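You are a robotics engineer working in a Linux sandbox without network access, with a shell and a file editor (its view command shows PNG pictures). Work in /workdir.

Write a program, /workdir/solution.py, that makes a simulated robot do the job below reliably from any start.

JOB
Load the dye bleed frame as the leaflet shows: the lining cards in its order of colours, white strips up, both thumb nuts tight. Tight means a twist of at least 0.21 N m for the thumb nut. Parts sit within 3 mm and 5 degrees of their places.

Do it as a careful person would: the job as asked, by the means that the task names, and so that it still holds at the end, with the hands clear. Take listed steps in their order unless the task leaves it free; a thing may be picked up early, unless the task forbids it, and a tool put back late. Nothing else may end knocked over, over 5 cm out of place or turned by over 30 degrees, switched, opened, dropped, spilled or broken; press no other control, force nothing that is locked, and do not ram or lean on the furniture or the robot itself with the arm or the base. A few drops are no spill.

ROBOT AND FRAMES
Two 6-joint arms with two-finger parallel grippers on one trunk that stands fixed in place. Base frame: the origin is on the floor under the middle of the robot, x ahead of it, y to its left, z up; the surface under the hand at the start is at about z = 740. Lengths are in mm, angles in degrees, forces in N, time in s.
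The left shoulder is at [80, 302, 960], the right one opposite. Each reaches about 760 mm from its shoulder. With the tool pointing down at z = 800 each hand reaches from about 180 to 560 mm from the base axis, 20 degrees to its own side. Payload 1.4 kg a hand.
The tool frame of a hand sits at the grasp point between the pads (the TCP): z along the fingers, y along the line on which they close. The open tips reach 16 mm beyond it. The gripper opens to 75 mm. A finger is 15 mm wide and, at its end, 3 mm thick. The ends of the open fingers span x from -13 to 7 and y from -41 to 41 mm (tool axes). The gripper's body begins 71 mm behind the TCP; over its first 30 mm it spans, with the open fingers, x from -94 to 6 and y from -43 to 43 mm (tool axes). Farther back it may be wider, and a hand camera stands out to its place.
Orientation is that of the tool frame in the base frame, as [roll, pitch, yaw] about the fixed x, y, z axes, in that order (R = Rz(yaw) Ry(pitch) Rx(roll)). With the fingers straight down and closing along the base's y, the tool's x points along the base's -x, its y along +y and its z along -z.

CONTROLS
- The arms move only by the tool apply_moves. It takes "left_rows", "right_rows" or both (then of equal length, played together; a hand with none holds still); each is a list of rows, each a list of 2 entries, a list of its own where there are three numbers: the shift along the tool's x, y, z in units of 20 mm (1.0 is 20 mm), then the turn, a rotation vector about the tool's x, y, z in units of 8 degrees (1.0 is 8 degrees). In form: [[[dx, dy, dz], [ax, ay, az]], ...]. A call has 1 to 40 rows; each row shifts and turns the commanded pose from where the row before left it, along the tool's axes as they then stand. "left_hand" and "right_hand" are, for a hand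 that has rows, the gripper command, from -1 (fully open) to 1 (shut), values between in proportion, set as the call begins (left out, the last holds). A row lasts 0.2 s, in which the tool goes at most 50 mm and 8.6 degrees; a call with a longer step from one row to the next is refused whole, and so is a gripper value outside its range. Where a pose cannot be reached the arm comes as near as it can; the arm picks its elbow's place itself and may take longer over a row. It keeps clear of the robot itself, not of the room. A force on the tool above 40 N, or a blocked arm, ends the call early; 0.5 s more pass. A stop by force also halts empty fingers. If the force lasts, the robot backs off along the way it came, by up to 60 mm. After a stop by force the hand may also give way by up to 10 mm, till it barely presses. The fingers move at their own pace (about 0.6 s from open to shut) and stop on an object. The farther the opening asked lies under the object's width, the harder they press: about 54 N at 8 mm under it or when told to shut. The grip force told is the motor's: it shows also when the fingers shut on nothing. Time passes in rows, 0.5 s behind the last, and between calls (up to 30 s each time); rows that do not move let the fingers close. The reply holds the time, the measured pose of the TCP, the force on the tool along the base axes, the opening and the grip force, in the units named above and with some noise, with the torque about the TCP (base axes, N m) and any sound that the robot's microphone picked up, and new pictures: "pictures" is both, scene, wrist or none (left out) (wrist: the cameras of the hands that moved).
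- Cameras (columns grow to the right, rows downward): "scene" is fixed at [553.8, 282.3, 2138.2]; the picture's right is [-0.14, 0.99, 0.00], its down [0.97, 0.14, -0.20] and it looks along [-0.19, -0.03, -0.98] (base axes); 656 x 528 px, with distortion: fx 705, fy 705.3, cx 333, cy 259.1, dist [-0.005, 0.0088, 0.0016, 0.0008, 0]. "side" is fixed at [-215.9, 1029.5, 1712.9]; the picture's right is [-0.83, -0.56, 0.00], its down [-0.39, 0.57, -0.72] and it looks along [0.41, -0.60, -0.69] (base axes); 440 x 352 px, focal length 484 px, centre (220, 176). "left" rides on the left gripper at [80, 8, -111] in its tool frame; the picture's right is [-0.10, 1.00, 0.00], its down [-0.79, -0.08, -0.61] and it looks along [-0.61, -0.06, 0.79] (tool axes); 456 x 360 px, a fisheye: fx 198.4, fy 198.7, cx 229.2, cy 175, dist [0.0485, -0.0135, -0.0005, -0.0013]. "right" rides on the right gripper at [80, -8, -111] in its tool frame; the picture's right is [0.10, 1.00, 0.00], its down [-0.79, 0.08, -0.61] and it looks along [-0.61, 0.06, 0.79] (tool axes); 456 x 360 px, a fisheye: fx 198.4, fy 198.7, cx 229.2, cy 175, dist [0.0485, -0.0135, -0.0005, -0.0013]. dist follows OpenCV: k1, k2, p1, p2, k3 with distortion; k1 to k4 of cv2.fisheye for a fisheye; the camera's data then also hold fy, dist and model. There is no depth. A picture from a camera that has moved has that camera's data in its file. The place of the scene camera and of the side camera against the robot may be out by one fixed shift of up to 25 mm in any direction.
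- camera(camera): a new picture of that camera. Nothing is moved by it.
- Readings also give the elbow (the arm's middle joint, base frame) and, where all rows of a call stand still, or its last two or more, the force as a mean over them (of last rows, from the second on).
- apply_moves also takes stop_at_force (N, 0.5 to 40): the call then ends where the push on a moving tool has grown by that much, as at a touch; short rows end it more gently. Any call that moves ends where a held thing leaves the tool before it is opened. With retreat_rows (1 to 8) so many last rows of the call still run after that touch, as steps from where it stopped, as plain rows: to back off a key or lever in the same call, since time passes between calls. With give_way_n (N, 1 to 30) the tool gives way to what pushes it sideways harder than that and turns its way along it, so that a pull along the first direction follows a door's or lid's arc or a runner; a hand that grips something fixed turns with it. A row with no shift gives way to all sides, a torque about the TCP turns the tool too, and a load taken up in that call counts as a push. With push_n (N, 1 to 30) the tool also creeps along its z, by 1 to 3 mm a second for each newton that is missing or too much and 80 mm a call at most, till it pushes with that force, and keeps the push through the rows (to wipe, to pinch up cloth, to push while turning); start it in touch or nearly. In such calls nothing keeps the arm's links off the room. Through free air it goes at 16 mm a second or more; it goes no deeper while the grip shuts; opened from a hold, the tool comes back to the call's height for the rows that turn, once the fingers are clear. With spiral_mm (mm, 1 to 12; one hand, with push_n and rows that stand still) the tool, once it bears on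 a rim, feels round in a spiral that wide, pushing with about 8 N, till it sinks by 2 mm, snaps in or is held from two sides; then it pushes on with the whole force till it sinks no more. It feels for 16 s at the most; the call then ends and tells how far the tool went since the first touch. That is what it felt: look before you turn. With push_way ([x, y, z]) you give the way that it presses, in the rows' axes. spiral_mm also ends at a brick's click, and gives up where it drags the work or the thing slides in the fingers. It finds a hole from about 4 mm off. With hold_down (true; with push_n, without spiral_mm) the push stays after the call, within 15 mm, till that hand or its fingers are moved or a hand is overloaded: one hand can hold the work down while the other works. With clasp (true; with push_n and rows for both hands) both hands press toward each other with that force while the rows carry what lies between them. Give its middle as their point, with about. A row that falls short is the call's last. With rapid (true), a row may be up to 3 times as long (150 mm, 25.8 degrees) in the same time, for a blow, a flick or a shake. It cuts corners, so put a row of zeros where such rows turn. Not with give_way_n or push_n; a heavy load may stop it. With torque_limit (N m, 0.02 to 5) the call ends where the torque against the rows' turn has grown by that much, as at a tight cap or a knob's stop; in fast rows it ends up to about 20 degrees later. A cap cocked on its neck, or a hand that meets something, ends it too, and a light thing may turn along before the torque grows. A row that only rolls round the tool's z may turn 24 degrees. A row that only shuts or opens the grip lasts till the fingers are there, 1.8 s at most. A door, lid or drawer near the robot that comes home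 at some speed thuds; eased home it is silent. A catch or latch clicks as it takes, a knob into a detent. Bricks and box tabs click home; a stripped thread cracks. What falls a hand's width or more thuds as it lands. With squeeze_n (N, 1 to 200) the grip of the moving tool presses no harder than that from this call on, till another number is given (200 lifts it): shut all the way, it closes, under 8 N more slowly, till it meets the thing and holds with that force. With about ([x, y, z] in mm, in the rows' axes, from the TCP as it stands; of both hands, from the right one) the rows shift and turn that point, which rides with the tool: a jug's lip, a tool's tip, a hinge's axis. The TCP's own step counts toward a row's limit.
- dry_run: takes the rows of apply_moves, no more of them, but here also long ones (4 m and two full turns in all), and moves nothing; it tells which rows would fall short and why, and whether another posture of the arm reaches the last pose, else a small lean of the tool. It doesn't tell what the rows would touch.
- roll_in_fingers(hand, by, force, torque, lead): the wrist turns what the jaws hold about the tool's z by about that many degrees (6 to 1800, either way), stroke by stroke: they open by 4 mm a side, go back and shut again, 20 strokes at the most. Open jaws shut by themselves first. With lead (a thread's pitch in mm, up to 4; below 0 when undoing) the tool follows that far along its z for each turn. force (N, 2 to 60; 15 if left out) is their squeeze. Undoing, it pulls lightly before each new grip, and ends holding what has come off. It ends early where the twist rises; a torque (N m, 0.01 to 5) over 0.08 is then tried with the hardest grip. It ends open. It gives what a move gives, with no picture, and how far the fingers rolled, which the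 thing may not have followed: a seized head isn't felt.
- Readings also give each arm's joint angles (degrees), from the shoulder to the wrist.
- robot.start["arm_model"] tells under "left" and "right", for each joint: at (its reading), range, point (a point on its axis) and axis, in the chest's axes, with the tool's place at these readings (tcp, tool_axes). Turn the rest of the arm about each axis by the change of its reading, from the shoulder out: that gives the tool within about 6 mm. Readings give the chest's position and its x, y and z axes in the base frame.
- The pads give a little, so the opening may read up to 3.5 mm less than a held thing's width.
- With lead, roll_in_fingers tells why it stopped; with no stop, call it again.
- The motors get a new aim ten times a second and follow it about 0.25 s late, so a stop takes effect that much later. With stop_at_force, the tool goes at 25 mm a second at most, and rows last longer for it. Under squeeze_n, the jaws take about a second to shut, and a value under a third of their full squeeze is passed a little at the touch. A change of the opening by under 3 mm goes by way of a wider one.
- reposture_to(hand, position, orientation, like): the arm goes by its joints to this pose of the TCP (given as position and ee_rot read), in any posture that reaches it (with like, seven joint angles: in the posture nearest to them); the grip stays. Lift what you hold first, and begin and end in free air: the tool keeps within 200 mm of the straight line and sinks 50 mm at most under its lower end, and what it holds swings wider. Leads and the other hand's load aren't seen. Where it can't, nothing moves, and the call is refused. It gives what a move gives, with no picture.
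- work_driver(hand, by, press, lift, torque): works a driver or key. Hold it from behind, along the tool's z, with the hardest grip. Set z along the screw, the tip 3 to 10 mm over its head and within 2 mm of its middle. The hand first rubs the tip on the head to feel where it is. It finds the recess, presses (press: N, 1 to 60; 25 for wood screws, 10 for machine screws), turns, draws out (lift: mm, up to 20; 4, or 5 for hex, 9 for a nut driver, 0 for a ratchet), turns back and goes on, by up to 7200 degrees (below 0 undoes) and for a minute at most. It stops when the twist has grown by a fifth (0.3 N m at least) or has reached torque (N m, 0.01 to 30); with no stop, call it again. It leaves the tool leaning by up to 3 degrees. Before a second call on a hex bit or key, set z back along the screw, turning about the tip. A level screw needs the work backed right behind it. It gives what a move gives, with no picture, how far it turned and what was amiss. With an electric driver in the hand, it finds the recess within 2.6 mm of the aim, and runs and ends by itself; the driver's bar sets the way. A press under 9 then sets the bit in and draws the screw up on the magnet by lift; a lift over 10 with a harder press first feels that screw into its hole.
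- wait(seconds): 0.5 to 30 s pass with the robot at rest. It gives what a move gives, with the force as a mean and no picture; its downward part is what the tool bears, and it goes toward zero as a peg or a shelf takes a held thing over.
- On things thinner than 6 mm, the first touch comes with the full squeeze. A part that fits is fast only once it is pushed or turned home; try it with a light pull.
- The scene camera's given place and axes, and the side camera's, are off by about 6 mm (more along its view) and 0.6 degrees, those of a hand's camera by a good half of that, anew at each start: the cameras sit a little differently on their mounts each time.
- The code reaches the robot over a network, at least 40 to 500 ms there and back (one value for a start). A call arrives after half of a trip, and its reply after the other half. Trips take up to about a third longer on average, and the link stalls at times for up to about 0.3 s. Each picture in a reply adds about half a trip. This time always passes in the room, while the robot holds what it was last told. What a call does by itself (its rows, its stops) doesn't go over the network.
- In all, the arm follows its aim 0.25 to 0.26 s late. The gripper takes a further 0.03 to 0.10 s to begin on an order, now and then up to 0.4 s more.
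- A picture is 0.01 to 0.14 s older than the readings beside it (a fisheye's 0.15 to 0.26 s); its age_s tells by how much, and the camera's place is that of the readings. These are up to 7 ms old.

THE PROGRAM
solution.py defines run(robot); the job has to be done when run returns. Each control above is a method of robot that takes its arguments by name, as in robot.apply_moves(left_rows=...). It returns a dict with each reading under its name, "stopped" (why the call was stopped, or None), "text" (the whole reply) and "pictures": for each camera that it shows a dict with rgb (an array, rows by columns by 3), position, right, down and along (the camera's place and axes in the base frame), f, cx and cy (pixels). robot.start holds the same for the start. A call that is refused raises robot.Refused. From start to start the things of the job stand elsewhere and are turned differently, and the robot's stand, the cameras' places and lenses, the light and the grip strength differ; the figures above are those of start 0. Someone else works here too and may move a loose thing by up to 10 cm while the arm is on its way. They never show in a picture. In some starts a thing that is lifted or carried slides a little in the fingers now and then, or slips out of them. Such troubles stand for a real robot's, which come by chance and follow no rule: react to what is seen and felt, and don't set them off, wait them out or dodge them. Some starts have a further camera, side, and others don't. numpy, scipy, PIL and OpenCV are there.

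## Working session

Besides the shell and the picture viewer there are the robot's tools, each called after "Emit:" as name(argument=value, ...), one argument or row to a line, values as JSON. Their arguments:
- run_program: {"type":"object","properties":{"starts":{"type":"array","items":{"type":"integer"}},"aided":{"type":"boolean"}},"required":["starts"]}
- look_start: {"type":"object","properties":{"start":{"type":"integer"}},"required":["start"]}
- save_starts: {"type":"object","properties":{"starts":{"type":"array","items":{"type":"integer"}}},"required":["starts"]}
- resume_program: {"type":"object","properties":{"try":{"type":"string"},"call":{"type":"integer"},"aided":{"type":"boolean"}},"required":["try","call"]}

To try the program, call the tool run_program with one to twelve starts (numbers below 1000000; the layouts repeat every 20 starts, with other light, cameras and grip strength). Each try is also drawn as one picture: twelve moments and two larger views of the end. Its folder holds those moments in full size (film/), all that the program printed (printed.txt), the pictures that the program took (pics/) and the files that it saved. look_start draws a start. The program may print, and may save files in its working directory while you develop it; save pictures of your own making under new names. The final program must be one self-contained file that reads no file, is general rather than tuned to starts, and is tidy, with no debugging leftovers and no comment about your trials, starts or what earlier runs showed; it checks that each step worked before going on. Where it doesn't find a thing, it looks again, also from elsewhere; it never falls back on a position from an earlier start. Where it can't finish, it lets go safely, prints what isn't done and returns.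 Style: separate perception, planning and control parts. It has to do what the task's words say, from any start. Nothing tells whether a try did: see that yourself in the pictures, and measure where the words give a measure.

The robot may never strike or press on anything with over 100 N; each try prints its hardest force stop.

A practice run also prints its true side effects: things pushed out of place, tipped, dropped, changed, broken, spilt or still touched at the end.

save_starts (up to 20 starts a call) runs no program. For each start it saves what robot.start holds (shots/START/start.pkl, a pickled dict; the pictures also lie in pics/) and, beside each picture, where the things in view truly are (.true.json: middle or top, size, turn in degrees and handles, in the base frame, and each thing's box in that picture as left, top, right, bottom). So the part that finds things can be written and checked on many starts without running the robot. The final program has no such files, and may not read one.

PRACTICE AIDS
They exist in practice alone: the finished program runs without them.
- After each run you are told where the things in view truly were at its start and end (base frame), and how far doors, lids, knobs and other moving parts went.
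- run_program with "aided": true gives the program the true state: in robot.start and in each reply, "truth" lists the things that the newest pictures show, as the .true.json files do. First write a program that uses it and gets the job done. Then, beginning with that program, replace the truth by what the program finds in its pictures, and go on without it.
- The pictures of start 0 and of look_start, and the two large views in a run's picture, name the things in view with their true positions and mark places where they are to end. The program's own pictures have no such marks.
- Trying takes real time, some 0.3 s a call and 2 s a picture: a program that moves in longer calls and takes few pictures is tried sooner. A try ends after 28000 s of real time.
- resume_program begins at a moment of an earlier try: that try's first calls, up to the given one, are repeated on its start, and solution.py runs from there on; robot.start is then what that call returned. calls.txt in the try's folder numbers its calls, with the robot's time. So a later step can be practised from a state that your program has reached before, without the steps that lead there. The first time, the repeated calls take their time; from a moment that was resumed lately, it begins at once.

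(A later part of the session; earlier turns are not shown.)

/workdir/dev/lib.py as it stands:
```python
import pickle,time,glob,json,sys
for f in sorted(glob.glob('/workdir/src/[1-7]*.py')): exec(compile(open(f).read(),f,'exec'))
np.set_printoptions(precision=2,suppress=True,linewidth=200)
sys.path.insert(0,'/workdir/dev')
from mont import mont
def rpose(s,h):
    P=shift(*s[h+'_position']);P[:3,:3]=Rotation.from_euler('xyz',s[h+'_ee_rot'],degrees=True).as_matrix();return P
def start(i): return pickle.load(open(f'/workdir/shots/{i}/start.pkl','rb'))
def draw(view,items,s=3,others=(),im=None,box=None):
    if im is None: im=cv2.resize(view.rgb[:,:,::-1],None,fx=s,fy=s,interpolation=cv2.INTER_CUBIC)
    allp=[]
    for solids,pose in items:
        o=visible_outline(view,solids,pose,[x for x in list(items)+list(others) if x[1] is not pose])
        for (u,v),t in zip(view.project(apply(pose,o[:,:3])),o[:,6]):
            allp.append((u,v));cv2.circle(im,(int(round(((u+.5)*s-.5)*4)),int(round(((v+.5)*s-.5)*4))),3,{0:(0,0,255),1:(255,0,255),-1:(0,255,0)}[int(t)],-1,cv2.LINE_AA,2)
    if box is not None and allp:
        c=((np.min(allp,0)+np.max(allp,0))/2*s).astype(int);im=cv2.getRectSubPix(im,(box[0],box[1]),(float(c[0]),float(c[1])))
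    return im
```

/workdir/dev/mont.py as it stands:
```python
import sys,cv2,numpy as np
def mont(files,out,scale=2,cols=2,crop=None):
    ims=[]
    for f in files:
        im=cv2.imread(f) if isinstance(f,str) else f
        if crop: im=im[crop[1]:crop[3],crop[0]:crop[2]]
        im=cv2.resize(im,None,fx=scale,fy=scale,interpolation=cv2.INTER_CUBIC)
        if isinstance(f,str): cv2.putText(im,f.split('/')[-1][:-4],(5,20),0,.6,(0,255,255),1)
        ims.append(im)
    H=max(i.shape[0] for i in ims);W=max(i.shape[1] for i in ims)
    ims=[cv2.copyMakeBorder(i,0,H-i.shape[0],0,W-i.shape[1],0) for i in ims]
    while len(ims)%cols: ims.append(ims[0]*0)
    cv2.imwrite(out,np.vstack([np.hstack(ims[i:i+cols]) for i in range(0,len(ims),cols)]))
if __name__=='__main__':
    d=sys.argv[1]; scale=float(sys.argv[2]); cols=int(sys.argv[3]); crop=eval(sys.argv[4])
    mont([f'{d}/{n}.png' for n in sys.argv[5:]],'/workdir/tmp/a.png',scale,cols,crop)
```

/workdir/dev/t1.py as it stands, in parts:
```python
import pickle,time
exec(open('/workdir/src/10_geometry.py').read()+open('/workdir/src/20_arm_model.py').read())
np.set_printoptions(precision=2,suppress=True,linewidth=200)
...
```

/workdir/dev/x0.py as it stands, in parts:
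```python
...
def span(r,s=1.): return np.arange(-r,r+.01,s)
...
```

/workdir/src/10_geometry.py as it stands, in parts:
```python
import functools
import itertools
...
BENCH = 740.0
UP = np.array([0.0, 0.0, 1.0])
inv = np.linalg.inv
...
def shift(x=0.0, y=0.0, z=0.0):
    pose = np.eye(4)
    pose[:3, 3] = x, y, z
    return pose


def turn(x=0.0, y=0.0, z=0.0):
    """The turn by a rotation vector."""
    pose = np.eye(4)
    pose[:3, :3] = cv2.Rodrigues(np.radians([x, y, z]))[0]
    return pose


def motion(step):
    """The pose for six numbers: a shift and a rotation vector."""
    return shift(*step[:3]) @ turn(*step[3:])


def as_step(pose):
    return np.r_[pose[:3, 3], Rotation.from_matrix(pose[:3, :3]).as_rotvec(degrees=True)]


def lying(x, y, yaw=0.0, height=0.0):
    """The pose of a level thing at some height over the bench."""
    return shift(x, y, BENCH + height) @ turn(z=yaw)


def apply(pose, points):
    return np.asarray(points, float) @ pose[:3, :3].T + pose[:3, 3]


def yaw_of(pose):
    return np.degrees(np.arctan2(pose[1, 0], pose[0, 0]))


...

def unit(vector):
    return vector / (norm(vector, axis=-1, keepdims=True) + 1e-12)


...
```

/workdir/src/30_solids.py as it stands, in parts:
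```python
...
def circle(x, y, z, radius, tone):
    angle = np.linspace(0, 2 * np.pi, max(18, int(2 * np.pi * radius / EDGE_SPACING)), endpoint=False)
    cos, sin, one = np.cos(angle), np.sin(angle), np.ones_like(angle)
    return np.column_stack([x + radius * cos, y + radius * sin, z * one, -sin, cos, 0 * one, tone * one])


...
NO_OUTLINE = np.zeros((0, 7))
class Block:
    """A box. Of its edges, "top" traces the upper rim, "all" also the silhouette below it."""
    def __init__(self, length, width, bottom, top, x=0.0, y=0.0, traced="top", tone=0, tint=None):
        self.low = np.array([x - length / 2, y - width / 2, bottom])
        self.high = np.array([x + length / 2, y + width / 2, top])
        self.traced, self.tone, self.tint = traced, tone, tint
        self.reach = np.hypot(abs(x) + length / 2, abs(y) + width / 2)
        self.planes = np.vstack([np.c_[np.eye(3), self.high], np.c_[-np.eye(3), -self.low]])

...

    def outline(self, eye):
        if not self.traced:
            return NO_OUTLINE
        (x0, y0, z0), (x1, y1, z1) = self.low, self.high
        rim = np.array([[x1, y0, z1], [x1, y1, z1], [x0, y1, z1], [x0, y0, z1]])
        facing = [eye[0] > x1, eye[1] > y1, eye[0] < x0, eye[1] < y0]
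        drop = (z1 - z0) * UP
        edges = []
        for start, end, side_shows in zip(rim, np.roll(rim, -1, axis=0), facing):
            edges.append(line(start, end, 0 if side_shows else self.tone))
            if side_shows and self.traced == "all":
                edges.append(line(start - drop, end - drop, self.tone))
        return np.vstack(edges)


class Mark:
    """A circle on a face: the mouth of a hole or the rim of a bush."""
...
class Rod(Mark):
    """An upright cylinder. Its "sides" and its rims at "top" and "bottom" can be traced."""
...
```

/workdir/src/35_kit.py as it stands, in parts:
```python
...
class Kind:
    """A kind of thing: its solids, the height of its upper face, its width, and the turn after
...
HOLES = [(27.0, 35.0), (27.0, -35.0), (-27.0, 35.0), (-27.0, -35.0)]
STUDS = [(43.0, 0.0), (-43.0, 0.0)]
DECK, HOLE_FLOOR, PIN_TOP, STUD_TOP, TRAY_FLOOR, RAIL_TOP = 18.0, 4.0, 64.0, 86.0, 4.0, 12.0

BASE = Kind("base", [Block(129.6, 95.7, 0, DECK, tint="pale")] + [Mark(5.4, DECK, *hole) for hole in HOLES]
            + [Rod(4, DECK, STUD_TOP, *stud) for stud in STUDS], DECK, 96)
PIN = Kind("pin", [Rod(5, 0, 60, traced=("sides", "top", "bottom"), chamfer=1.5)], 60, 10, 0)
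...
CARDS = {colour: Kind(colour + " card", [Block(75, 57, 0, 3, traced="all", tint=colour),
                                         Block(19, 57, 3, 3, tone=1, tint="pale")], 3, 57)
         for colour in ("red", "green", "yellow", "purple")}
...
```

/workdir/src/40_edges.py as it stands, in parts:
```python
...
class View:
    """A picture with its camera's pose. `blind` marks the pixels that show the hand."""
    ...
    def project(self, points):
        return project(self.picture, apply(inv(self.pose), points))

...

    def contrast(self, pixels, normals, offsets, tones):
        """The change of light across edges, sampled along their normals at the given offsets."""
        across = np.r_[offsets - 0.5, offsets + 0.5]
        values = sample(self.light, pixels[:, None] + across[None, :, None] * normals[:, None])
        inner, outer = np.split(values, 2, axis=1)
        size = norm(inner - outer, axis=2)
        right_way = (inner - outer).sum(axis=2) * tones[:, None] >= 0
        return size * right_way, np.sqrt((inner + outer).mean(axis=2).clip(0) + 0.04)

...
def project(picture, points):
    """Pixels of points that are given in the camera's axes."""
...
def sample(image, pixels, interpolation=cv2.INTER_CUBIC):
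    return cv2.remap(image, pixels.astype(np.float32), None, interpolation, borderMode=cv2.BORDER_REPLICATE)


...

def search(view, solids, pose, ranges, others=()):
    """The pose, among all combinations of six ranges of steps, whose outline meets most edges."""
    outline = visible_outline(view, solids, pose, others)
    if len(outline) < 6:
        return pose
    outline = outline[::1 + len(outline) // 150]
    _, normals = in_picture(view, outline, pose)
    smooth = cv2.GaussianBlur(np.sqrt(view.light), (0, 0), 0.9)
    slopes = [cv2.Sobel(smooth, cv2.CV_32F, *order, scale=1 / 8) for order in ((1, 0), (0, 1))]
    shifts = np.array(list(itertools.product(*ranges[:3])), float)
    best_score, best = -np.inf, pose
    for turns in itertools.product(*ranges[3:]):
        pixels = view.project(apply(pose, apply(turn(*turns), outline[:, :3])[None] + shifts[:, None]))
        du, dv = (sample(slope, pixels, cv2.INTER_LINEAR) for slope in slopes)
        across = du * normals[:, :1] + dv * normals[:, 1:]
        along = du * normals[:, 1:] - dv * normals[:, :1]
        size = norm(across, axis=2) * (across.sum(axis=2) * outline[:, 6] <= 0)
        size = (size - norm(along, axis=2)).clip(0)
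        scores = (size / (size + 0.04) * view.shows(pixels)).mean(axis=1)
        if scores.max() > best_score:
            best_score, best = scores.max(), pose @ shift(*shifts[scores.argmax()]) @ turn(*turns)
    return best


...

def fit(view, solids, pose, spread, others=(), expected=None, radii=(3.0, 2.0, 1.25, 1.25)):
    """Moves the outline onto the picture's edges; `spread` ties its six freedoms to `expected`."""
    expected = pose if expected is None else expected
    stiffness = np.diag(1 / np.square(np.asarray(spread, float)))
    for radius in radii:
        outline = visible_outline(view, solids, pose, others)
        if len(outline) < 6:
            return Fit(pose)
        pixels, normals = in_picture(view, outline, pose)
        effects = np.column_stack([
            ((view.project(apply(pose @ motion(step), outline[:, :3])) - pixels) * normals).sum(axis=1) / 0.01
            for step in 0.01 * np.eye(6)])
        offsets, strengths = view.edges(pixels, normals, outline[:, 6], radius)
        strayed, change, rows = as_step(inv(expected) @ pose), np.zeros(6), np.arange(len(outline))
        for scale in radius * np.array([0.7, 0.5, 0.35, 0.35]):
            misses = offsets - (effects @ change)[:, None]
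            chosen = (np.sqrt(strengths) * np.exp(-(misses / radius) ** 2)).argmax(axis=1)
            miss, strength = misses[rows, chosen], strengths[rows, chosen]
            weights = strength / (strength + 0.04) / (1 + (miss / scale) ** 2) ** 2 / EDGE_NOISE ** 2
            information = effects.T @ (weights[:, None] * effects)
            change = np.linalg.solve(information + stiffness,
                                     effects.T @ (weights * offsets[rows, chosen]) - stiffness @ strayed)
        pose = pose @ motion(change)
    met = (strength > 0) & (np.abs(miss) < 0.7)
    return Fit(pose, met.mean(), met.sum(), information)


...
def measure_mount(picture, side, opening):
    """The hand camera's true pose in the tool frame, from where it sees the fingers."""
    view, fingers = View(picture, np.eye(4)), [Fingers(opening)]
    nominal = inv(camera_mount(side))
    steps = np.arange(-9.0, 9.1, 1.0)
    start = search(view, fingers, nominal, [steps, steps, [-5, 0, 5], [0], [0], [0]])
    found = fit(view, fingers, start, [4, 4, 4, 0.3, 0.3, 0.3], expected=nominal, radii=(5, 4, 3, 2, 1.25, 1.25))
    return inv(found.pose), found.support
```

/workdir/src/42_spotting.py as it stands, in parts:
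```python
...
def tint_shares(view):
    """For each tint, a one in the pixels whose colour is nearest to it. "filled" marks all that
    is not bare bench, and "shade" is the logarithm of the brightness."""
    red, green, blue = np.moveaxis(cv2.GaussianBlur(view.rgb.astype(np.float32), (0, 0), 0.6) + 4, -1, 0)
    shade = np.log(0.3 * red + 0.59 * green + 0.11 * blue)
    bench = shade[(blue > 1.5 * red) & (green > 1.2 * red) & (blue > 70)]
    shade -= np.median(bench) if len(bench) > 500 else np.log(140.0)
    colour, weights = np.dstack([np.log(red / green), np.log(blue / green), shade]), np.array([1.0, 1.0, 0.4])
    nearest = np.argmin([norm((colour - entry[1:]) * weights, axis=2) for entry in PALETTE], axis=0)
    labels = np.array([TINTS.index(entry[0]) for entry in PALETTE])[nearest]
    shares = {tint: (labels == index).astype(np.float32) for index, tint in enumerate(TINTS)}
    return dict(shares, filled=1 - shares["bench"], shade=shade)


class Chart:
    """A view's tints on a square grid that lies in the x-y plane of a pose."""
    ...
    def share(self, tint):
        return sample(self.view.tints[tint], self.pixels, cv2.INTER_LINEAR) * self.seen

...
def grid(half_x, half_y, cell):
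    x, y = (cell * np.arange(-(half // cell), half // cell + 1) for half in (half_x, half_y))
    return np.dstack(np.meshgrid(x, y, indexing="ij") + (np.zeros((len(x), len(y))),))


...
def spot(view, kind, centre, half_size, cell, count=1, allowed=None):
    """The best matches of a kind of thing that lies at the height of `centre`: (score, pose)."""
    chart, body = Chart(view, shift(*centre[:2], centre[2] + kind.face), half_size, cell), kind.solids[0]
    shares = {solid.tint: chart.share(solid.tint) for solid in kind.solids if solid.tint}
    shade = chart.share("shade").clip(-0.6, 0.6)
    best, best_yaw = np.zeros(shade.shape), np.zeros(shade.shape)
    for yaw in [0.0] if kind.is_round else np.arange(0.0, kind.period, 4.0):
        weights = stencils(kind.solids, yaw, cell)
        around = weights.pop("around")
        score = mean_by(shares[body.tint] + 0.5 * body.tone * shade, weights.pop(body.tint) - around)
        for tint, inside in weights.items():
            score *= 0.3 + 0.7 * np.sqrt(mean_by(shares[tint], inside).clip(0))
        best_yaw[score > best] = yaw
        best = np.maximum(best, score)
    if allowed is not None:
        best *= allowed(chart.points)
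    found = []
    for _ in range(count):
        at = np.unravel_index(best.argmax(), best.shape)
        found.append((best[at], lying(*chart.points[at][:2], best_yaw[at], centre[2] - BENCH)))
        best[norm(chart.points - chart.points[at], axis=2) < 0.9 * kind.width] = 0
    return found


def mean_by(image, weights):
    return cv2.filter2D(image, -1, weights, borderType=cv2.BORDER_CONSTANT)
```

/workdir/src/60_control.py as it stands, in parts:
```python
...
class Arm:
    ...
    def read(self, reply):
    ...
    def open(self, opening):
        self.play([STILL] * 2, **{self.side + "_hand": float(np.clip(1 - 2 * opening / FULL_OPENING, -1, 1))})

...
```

View /workdir/tmp/a.png

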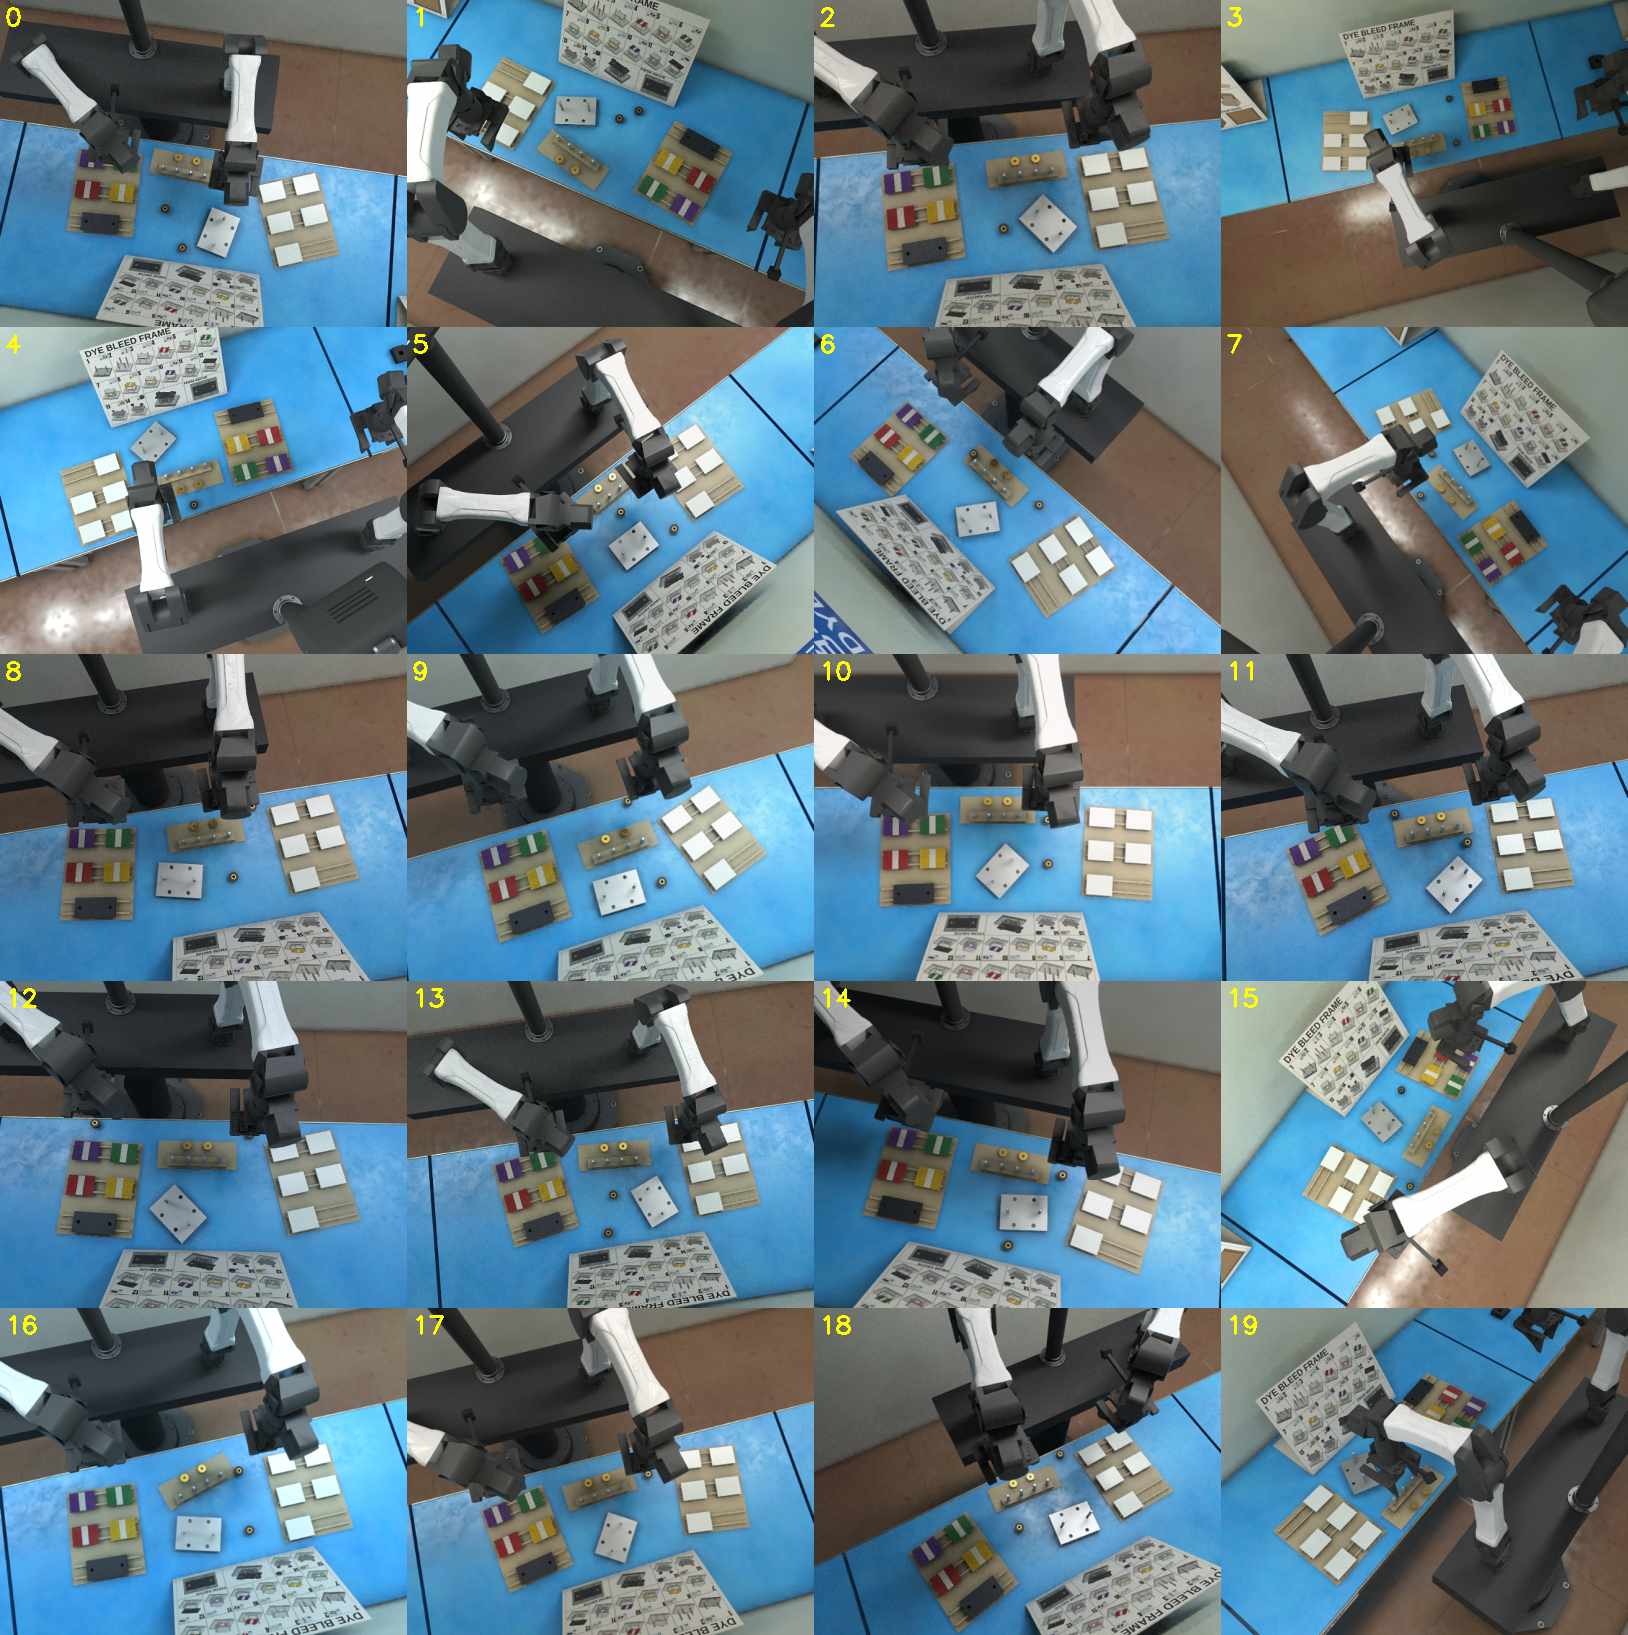

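View /workdir/tmp/b.png

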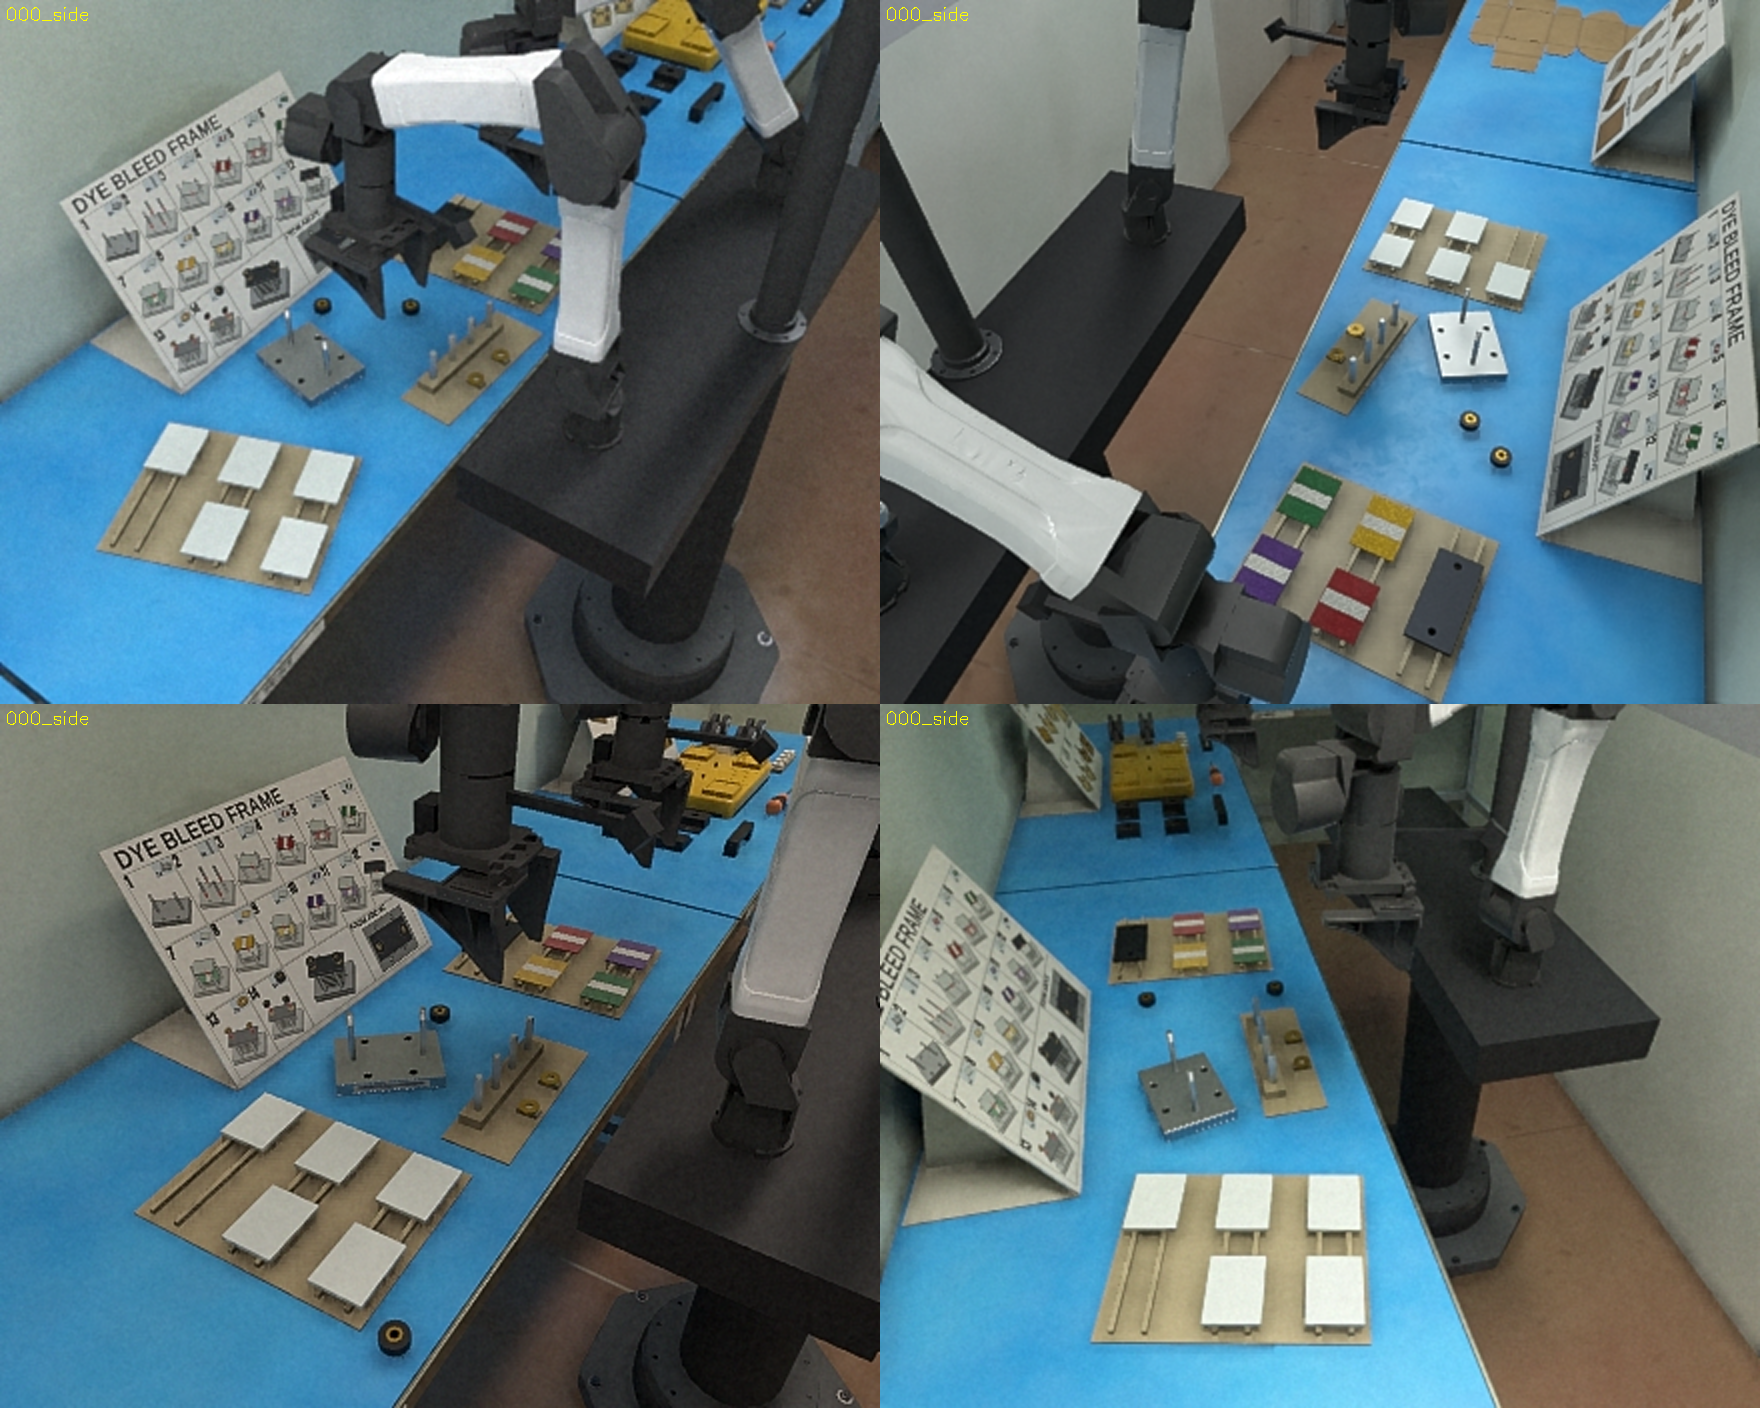

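```bash
cd /workdir && cat >> dev/lib.py <<'E'
def campose(p):
    P=np.eye(4);P[:3,:]=np.c_[p['right'],p['down'],p['along'],p['position']];return P
def true_things(i):
    T={}
    for f in glob.glob(f'/workdir/shots/{i}/pics/*.true.json'):
        for t in json.load(open(f))['things']: T[(t['name'],)+tuple(np.round(t['centre']))]=t
    return list(T.values())
E
cat > dev/q6.py <<'E'
exec(open('/workdir/dev/lib.py').read())
s=start(0);A=View(s['pictures']['scene'],campose(s['pictures']['scene']));B=View(s['pictures']['side'],campose(s['pictures']['side']))
def tri(obs):
    r=least_squares(lambda p:np.concatenate([v.project(p)-px for v,px in obs]),[100,300,850.]);return r.x,r.fun
print(tri([(A,(443,216)),(B,(229,232.5))]))
print(tri([(A,(451,91)),(B,(323.5,286.5))]))
print(tri([(A,(229,77)),(B,(386,163))]))
for i in range(20):
    print(i,sorted((t['name'][:9],)+tuple(int(c) for c in t['centre'][:2]) for t in true_things(i) if t['name'] not in('guide pin','acrylic plate','brass washer')), len(true_things(i)))
E
python3 dev/q6.py
```

```text
(array([180.32, 433.55, 847.68]), array([-2.6 , -3.82, -5.52,  1.11]))
(array([-71.  , 427.46, 838.64]), array([ 0.08,  0.14,  0.17, -0.05]))
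(array([-38.52, -12.62, 842.94]), array([-0.58, -1.28, -1.77,  0.65]))
0 [('frame bas', 488, 318), ('green lin', 309, -9), ('purple li', 315, -119), ('red linin', 415, -114), ('yellow li', 409, -4)] 16
1 [('frame bas', 560, 324), ('green lin', 421, 0), ('purple li', 406, -109), ('red linin', 505, -123), ('yellow li', 520, -14)] 16
2 [('frame bas', 480, 274), ('green lin', 315, -23), ('purple li', 323, -133), ('red linin', 423, -126), ('yellow li', 415, -17)] 16
3 [('frame bas', 516, 321), ('green lin', 384, -17), ('purple li', 377, -127), ('red linin', 477, -133), ('yellow li', 484, -23)] 16
4 [('frame bas', 598, 219), ('green lin', 404, -44), ('purple li', 395, -154), ('red linin', 495, -161), ('yellow li', 503, -51)] 16
5 [('frame bas', 473, 126), ('green lin', 291, -79), ('purple li', 278, -188), ('red linin', 378, -199), ('yellow li', 390, -90)] 16
6 [('frame bas', 534, 281), ('green lin', 435, -27), ('purple li', 435, -137), ('red linin', 535, -137), ('yellow li', 535, -27)] 16
7 [('frame bas', 601, 269), ('green lin', 387, 7), ('purple li', 379, -103), ('red linin', 479, -111), ('yellow li', 487, -1)] 16
8 [('frame bas', 497, 118), ('green lin', 345, -46), ('purple li', 329, -155), ('red linin', 428, -169), ('yellow li', 444, -60)] 16
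9 [('frame bas', 596, 193), ('green lin', 388, -11), ('purple li', 393, -121), ('red linin', 493, -117), ('yellow li', 488, -7)] 16
10 [('frame bas', 476, 226), ('green lin', 340, 14), ('purple li', 344, -95), ('red linin', 444, -92), ('yellow li', 440, 18)] 16
11 [('frame bas', 499, 271), ('green lin', 289, -22), ('purple li', 319, -128), ('red linin', 415, -101), ('yellow li', 385, 5)] 16
12 [('frame bas', 550, 184), ('green lin', 383, 21), ('purple li', 377, -89), ('red linin', 477, -94), ('yellow li', 482, 16)] 16
13 [('frame bas', 523, 276), ('green lin', 341, -53), ('purple li', 360, -162), ('red linin', 459, -145), ('yellow li', 440, -37)] 16
14 [('frame bas', 452, 313), ('green lin', 314, 27), ('purple li', 317, -83), ('red linin', 417, -81), ('yellow li', 414, 29)] 16
15 [('frame bas', 468, 295), ('green lin', 313, 28), ('purple li', 321, -82), ('red linin', 420, -75), ('yellow li', 413, 35)] 16
16 [('frame bas', 542, 142), ('green lin', 380, -64), ('purple li', 373, -174), ('red linin', 473, -180), ('yellow li', 480, -71)] 16
17 [('frame bas', 537, 244), ('green lin', 358, 11), ('purple li', 375, -98), ('red linin', 474, -82), ('yellow li', 457, 26)] 16
18 [('frame bas', 469, -211), ('green lin', 323, -530), ('purple li', 342, -638), ('red linin', 441, -621), ('yellow li', 422, -513)] 16
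19 [('frame bas', 565, 279), ('green lin', 422, -62), ('purple li', 429, -172), ('red linin', 529, -165), ('yellow li', 522, -55)] 16
```

```bash
cd /workdir && python3 - <<'E'
import re
def sub(f,a,b,n=1):
    s=open(f).read();assert s.count(a)>=1,(f,a);open(f,'w').write(s.replace(a,b) if n==0 else s.replace(a,b,n))
f='src/10_geometry.py'
sub(f,'''def motion(step):
    """The pose for six numbers: a shift and a rotation vector."""
    return shift(*step[:3]) @ turn(*step[3:])


def as_step(pose):
    return np.r_[pose[:3, 3], Rotation.from_matrix(pose[:3, :3]).as_rotvec(degrees=True)]
''','''def motion(step, pivot=ORIGIN):
    """The pose for six numbers: the shift of the pivot and a rotation vector."""
    return shift(*(pivot + step[:3])) @ turn(*step[3:]) @ shift(*-pivot)


def as_step(pose, pivot=ORIGIN):
    return np.r_[apply(pose, pivot) - pivot, Rotation.from_matrix(pose[:3, :3]).as_rotvec(degrees=True)]
''')
sub(f,'UP = np.array([0.0, 0.0, 1.0])','ORIGIN, UP = np.zeros(3), np.array([0.0, 0.0, 1.0])')
sub(f,'''def unit(vector):''','''def span(radius, step=1.0):
    return step * np.arange(-(radius // step), radius // step + 1)


def unit(vector):''')
f='src/30_solids.py'
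sub(f,"self.traced, self.tone, self.tint = traced, tone, tint\n        self.reach = np.hypot(abs","self.top, self.traced, self.tone, self.tint = top, traced, tone, tint\n        self.reach = np.hypot(abs")
sub(f,'''    def outline(self, eye):
        if not self.traced:''','''    def corners(self):
        return np.array(list(itertools.product(*zip(self.low, self.high))))

    def outline(self, eye):
        if not self.traced:''')
sub(f,'''    def outline(self, eye):
        return circle(*self.centre, self.top, self.radius, self.tone)
''','''    def corners(self):
        return circle(*self.centre, self.top, self.radius, 0)[:, :3]

    def outline(self, eye):
        return circle(*self.centre, self.top, self.radius, self.tone)
''')
sub(f,'''    def outline(self, eye):
        edges = [NO_OUTLINE]
        to_eye''','''    def corners(self):
        rim = super().corners()
        return np.vstack([rim, rim - (self.top - self.bottom) * UP])

    def outline(self, eye):
        edges = [NO_OUTLINE]
        to_eye''')
f='src/40_edges.py'
sub(f,'''    def contrast(self''','''    def without(self, shapes):
        """The same view, blind to what the given (solids, pose) pairs hide."""
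        view, mask = copy.copy(self), self.blind.astype(np.uint8)
        for solids, pose in shapes:
            for solid in solids:
                pixels = self.project(apply(pose, solid.corners()))
                cv2.fillConvexPoly(mask, cv2.convexHull(np.round(pixels).astype(np.int32)), 1)
        view.blind = mask > 0
        return view

    def contrast(self''')
sub('src/10_geometry.py','import functools','import copy\nimport functools')
sub(f,"def search(view, solids, pose, ranges, others=()):","def search(view, solids, pose, ranges, others=(), pivot=ORIGIN):")
sub(f,'''        pixels = view.project(apply(pose, apply(turn(*turns), outline[:, :3])[None] + shifts[:, None]))
''','''        turned = motion(np.r_[ORIGIN, turns], pivot)
        pixels = view.project(apply(pose, apply(turned, outline[:, :3])[None] + shifts[:, None]))
''')
sub(f,"pose @ shift(*shifts[scores.argmax()]) @ turn(*turns)","pose @ shift(*shifts[scores.argmax()]) @ turned")
sub(f,"expected=None, radii=(3.0, 2.0, 1.25, 1.25)):","expected=None, radii=(3.0, 2.0, 1.25, 1.25), pivot=ORIGIN):")
sub(f,"((view.project(apply(pose @ motion(step), outline[:, :3])) - pixels) * normals).sum(axis=1) / 0.01\n            for step in 0.01 * np.eye(6)])","((view.project(apply(pose @ motion(step, pivot), outline[:, :3])) - pixels) * normals).sum(axis=1)\n            for step in 0.01 * np.eye(6)]) / 0.01")
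sub(f,"as_step(inv(expected) @ pose), np.zeros(6)","as_step(inv(expected) @ pose, pivot), np.zeros(6)")
sub(f,"pose = pose @ motion(change)","pose = pose @ motion(change, pivot)")
sub(f,"steps = np.arange(-9.0, 9.1, 1.0)\n    start = search(view, fingers, nominal, [steps, steps, [-5, 0, 5], [0], [0], [0]])","start = search(view, fingers, nominal, [span(9), span(9), span(5, 5), [0], [0], [0]])")
f='src/42_spotting.py'
sub(f,'''"filled" marks all that
    is not bare bench, and "shade" is the logarithm of the brightness."""''','''"filled" marks all that
    is not bare bench, "plain" what is pale or tan; "shade" is the logarithm of the brightness."""''')
sub(f,'filled=1 - shares["bench"], shade=shade)','filled=1 - shares["bench"], plain=shares["pale"] + shares["tan"], shade=shade)')
sub(f,'''    x, y = (cell * np.arange(-(half // cell), half // cell + 1) for half in (half_x, half_y))
''','''    x, y = span(half_x, cell), span(half_y, cell)
''')
sub(f,'clip(-0.6, 0.6)','clip(-1.0, 0.6)')
f='src/35_kit.py'
sub(f,'Block(19, 57, 3, 3, tone=1, tint="pale")','Block(19, 57, 3, 3, tone=1, tint="plain")')
sub(f,'''BASE = Kind("base", [Block(129.6, 95.7, 0, DECK, tint="pale")] + [Mark(5.4, DECK, *hole) for hole in HOLES]
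            + [Rod(4, DECK, STUD_TOP, *stud) for stud in STUDS], DECK, 96)''','''BASE = Kind("base", [Block(129.6, 95.7, 0, DECK, tint="filled")] + [Mark(5.4, DECK, *hole) for hole in HOLES]
            + [Block(14, 70, 0, DECK - 1, end, traced=None, tint="plain") for end in (-52, 52)]
            + [Rod(4, DECK, STUD_TOP, *stud) for stud in STUDS], DECK, 96)''')
E
cat > src/47_world.py <<'E'
# ======================================================================================
# Perception: what lies where on the bench, and what the leaflet says.
# ======================================================================================

BENCH_MIDDLE, BENCH_EXTENT = np.array([470.0, 0.0, BENCH]), (330, 900)


def spot_leaflet(view):
    """The leaflet's pose, from its foot: a wide filled strip with bare bench before and beside it."""
    chart = Chart(view, shift(*BENCH_MIDDLE), (400, 900), 4)
    filled, seen, found = chart.share("filled"), chart.seen.astype(np.float32), []
    for yaw in span(12, 3):
        x, y, _ = np.moveaxis(apply(turn(z=-yaw), grid(100, 280, 4)), -1, 0)
        beyond = np.abs(y) - LEAFLET.width / 2
        areas = [(x > 0) & (x < 40) & (beyond < 0), (x < 0) & (x > -20) & (beyond < 0),
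                 (x > 0) & (x < 24) & (beyond > 10) & (beyond < 40)]
        strip, front, flanks = (mean_by(filled, weights) / mean_by(seen, weights).clip(0.5)
                                for weights in ((area / area.sum()).astype(np.float32) for area in areas))
        score = (strip - front - 0.5 * flanks) * (chart.points[..., 0] > 500)
        at = np.unravel_index(score.argmax(), score.shape)
        found.append((score[at], lying(*chart.points[at][:2], yaw) @ turn(y=-LEAFLET_SLOPE) @ shift(x=LEAFLET_HEIGHT / 2)))
    return max(found, key=lambda match: match[0])
E
cat >> src/35_kit.py <<'E'
LEAFLET_HEIGHT, LEAFLET_SLOPE = 303.0, 60.0
LEAFLET = Kind("leaflet", [Block(LEAFLET_HEIGHT, 425, -20, 0)], 0, 425, 360)


E
python3 - <<'E'
s=open('/workdir/src/35_kit.py').read()
s=s.replace('360)\n\n\nLEAFLET_H','360)\nLEAFLET_H');open('/workdir/src/35_kit.py','w').write(s)
E
cat > dev/q7.py <<'E'
exec(open('/workdir/dev/lib.py').read())
ims=[];L={}
for i in range(40):
    s=start(i);p=s['pictures']['scene'];v=View(p,campose(p));t0=time.time()
    sc,P=spot_leaflet(v);foot=P@shift(x=-LEAFLET_HEIGHT/2);L[i]=P
    ch=Chart(v,P,(175,240),2);im=sample(v.rgb,ch.pixels)*ch.seen[...,None];im=np.ascontiguousarray(im[::-1,::-1,::-1])
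    cv2.putText(im,str(i),(2,12),0,.45,(0,0,255),1);ims.append(im)
    print(i,'%.2f'%sc,foot[:2,3],'%.0f'%yaw_of(P),'%.1fs'%(time.time()-t0),end=' | ')
pickle.dump(L,open('tmp/leaf.pkl','wb'))
mont(ims,'tmp/a.png',1,7)
E
rm -f tmp/a.png; python3 dev/q7.py
```

```text
0 1.00 [610. 244.] 0 0.4s | 1 0.99 [698. 252.] 0 0.3s | 2 1.00 [594. 204.] 0 0.3s | 3 1.00 [646. 256.] 0 0.3s | 4 0.95 [682. 108.] 0 0.3s | 5 1.00 [574. 164.] 0 0.3s | 6 0.79 [630. 276.] -3 0.3s | 7 1.00 [698. 236.] 0 0.4s | 8 0.99 [654. 284.] 0 0.3s | 9 1.00 [698. 184.] 0 0.3s | 10 1.00 [602. 240.] 0 0.3s | 11 0.93 [586. 232.] 0 0.3s | 12 1.00 [638. 252.] 0 0.3s | 13 0.97 [646. 232.] 0 0.3s | 14 1.00 [598. 244.] 0 0.3s | 15 0.95 [594. 132.] -3 0.3s | 16 1.00 [634. 248.] 0 0.3s | 17 0.93 [638. 228.] 3 0.3s | 18 0.99 [ 598. -240.] 0 0.3s | 19 0.55 [706. 164.] 0 0.3s | 20 1.00 [606. 252.] 0 0.3s | 21 1.00 [726. 232.] 0 0.4s | 22 0.99 [606. 176.] 0 0.3s | 23 1.00 [674. 236.] 0 0.3s | 24 0.94 [718. 140.] 0 0.3s | 25 1.00 [598. 140.] 0 0.3s | 26 0.85 [642. 252.] -3 0.3s | 27 1.00 [698. 228.] 0 0.3s | 28 0.98 [642. 292.] 0 0.4s | 29 1.00 [690. 216.] 0 0.3s | 30 1.00 [602. 232.] 0 0.3s | 31 0.94 [610. 236.] -3 0.3s | 32 0.98 [658. 264.] 0 0.3s | 33 0.95 [650. 212.] 0 0.3s | 34 1.00 [606. 224.] 0 0.3s | 35 0.96 [590. 120.] -3 0.4s | 36 1.00 [654. 268.] 0 0.3s | 37 0.92 [654. 252.] 0 0.3s | 38 1.00 [ 586. -220.] 0 0.3s | 39 0.99 [702. 172.] 0 0.3s | 
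```

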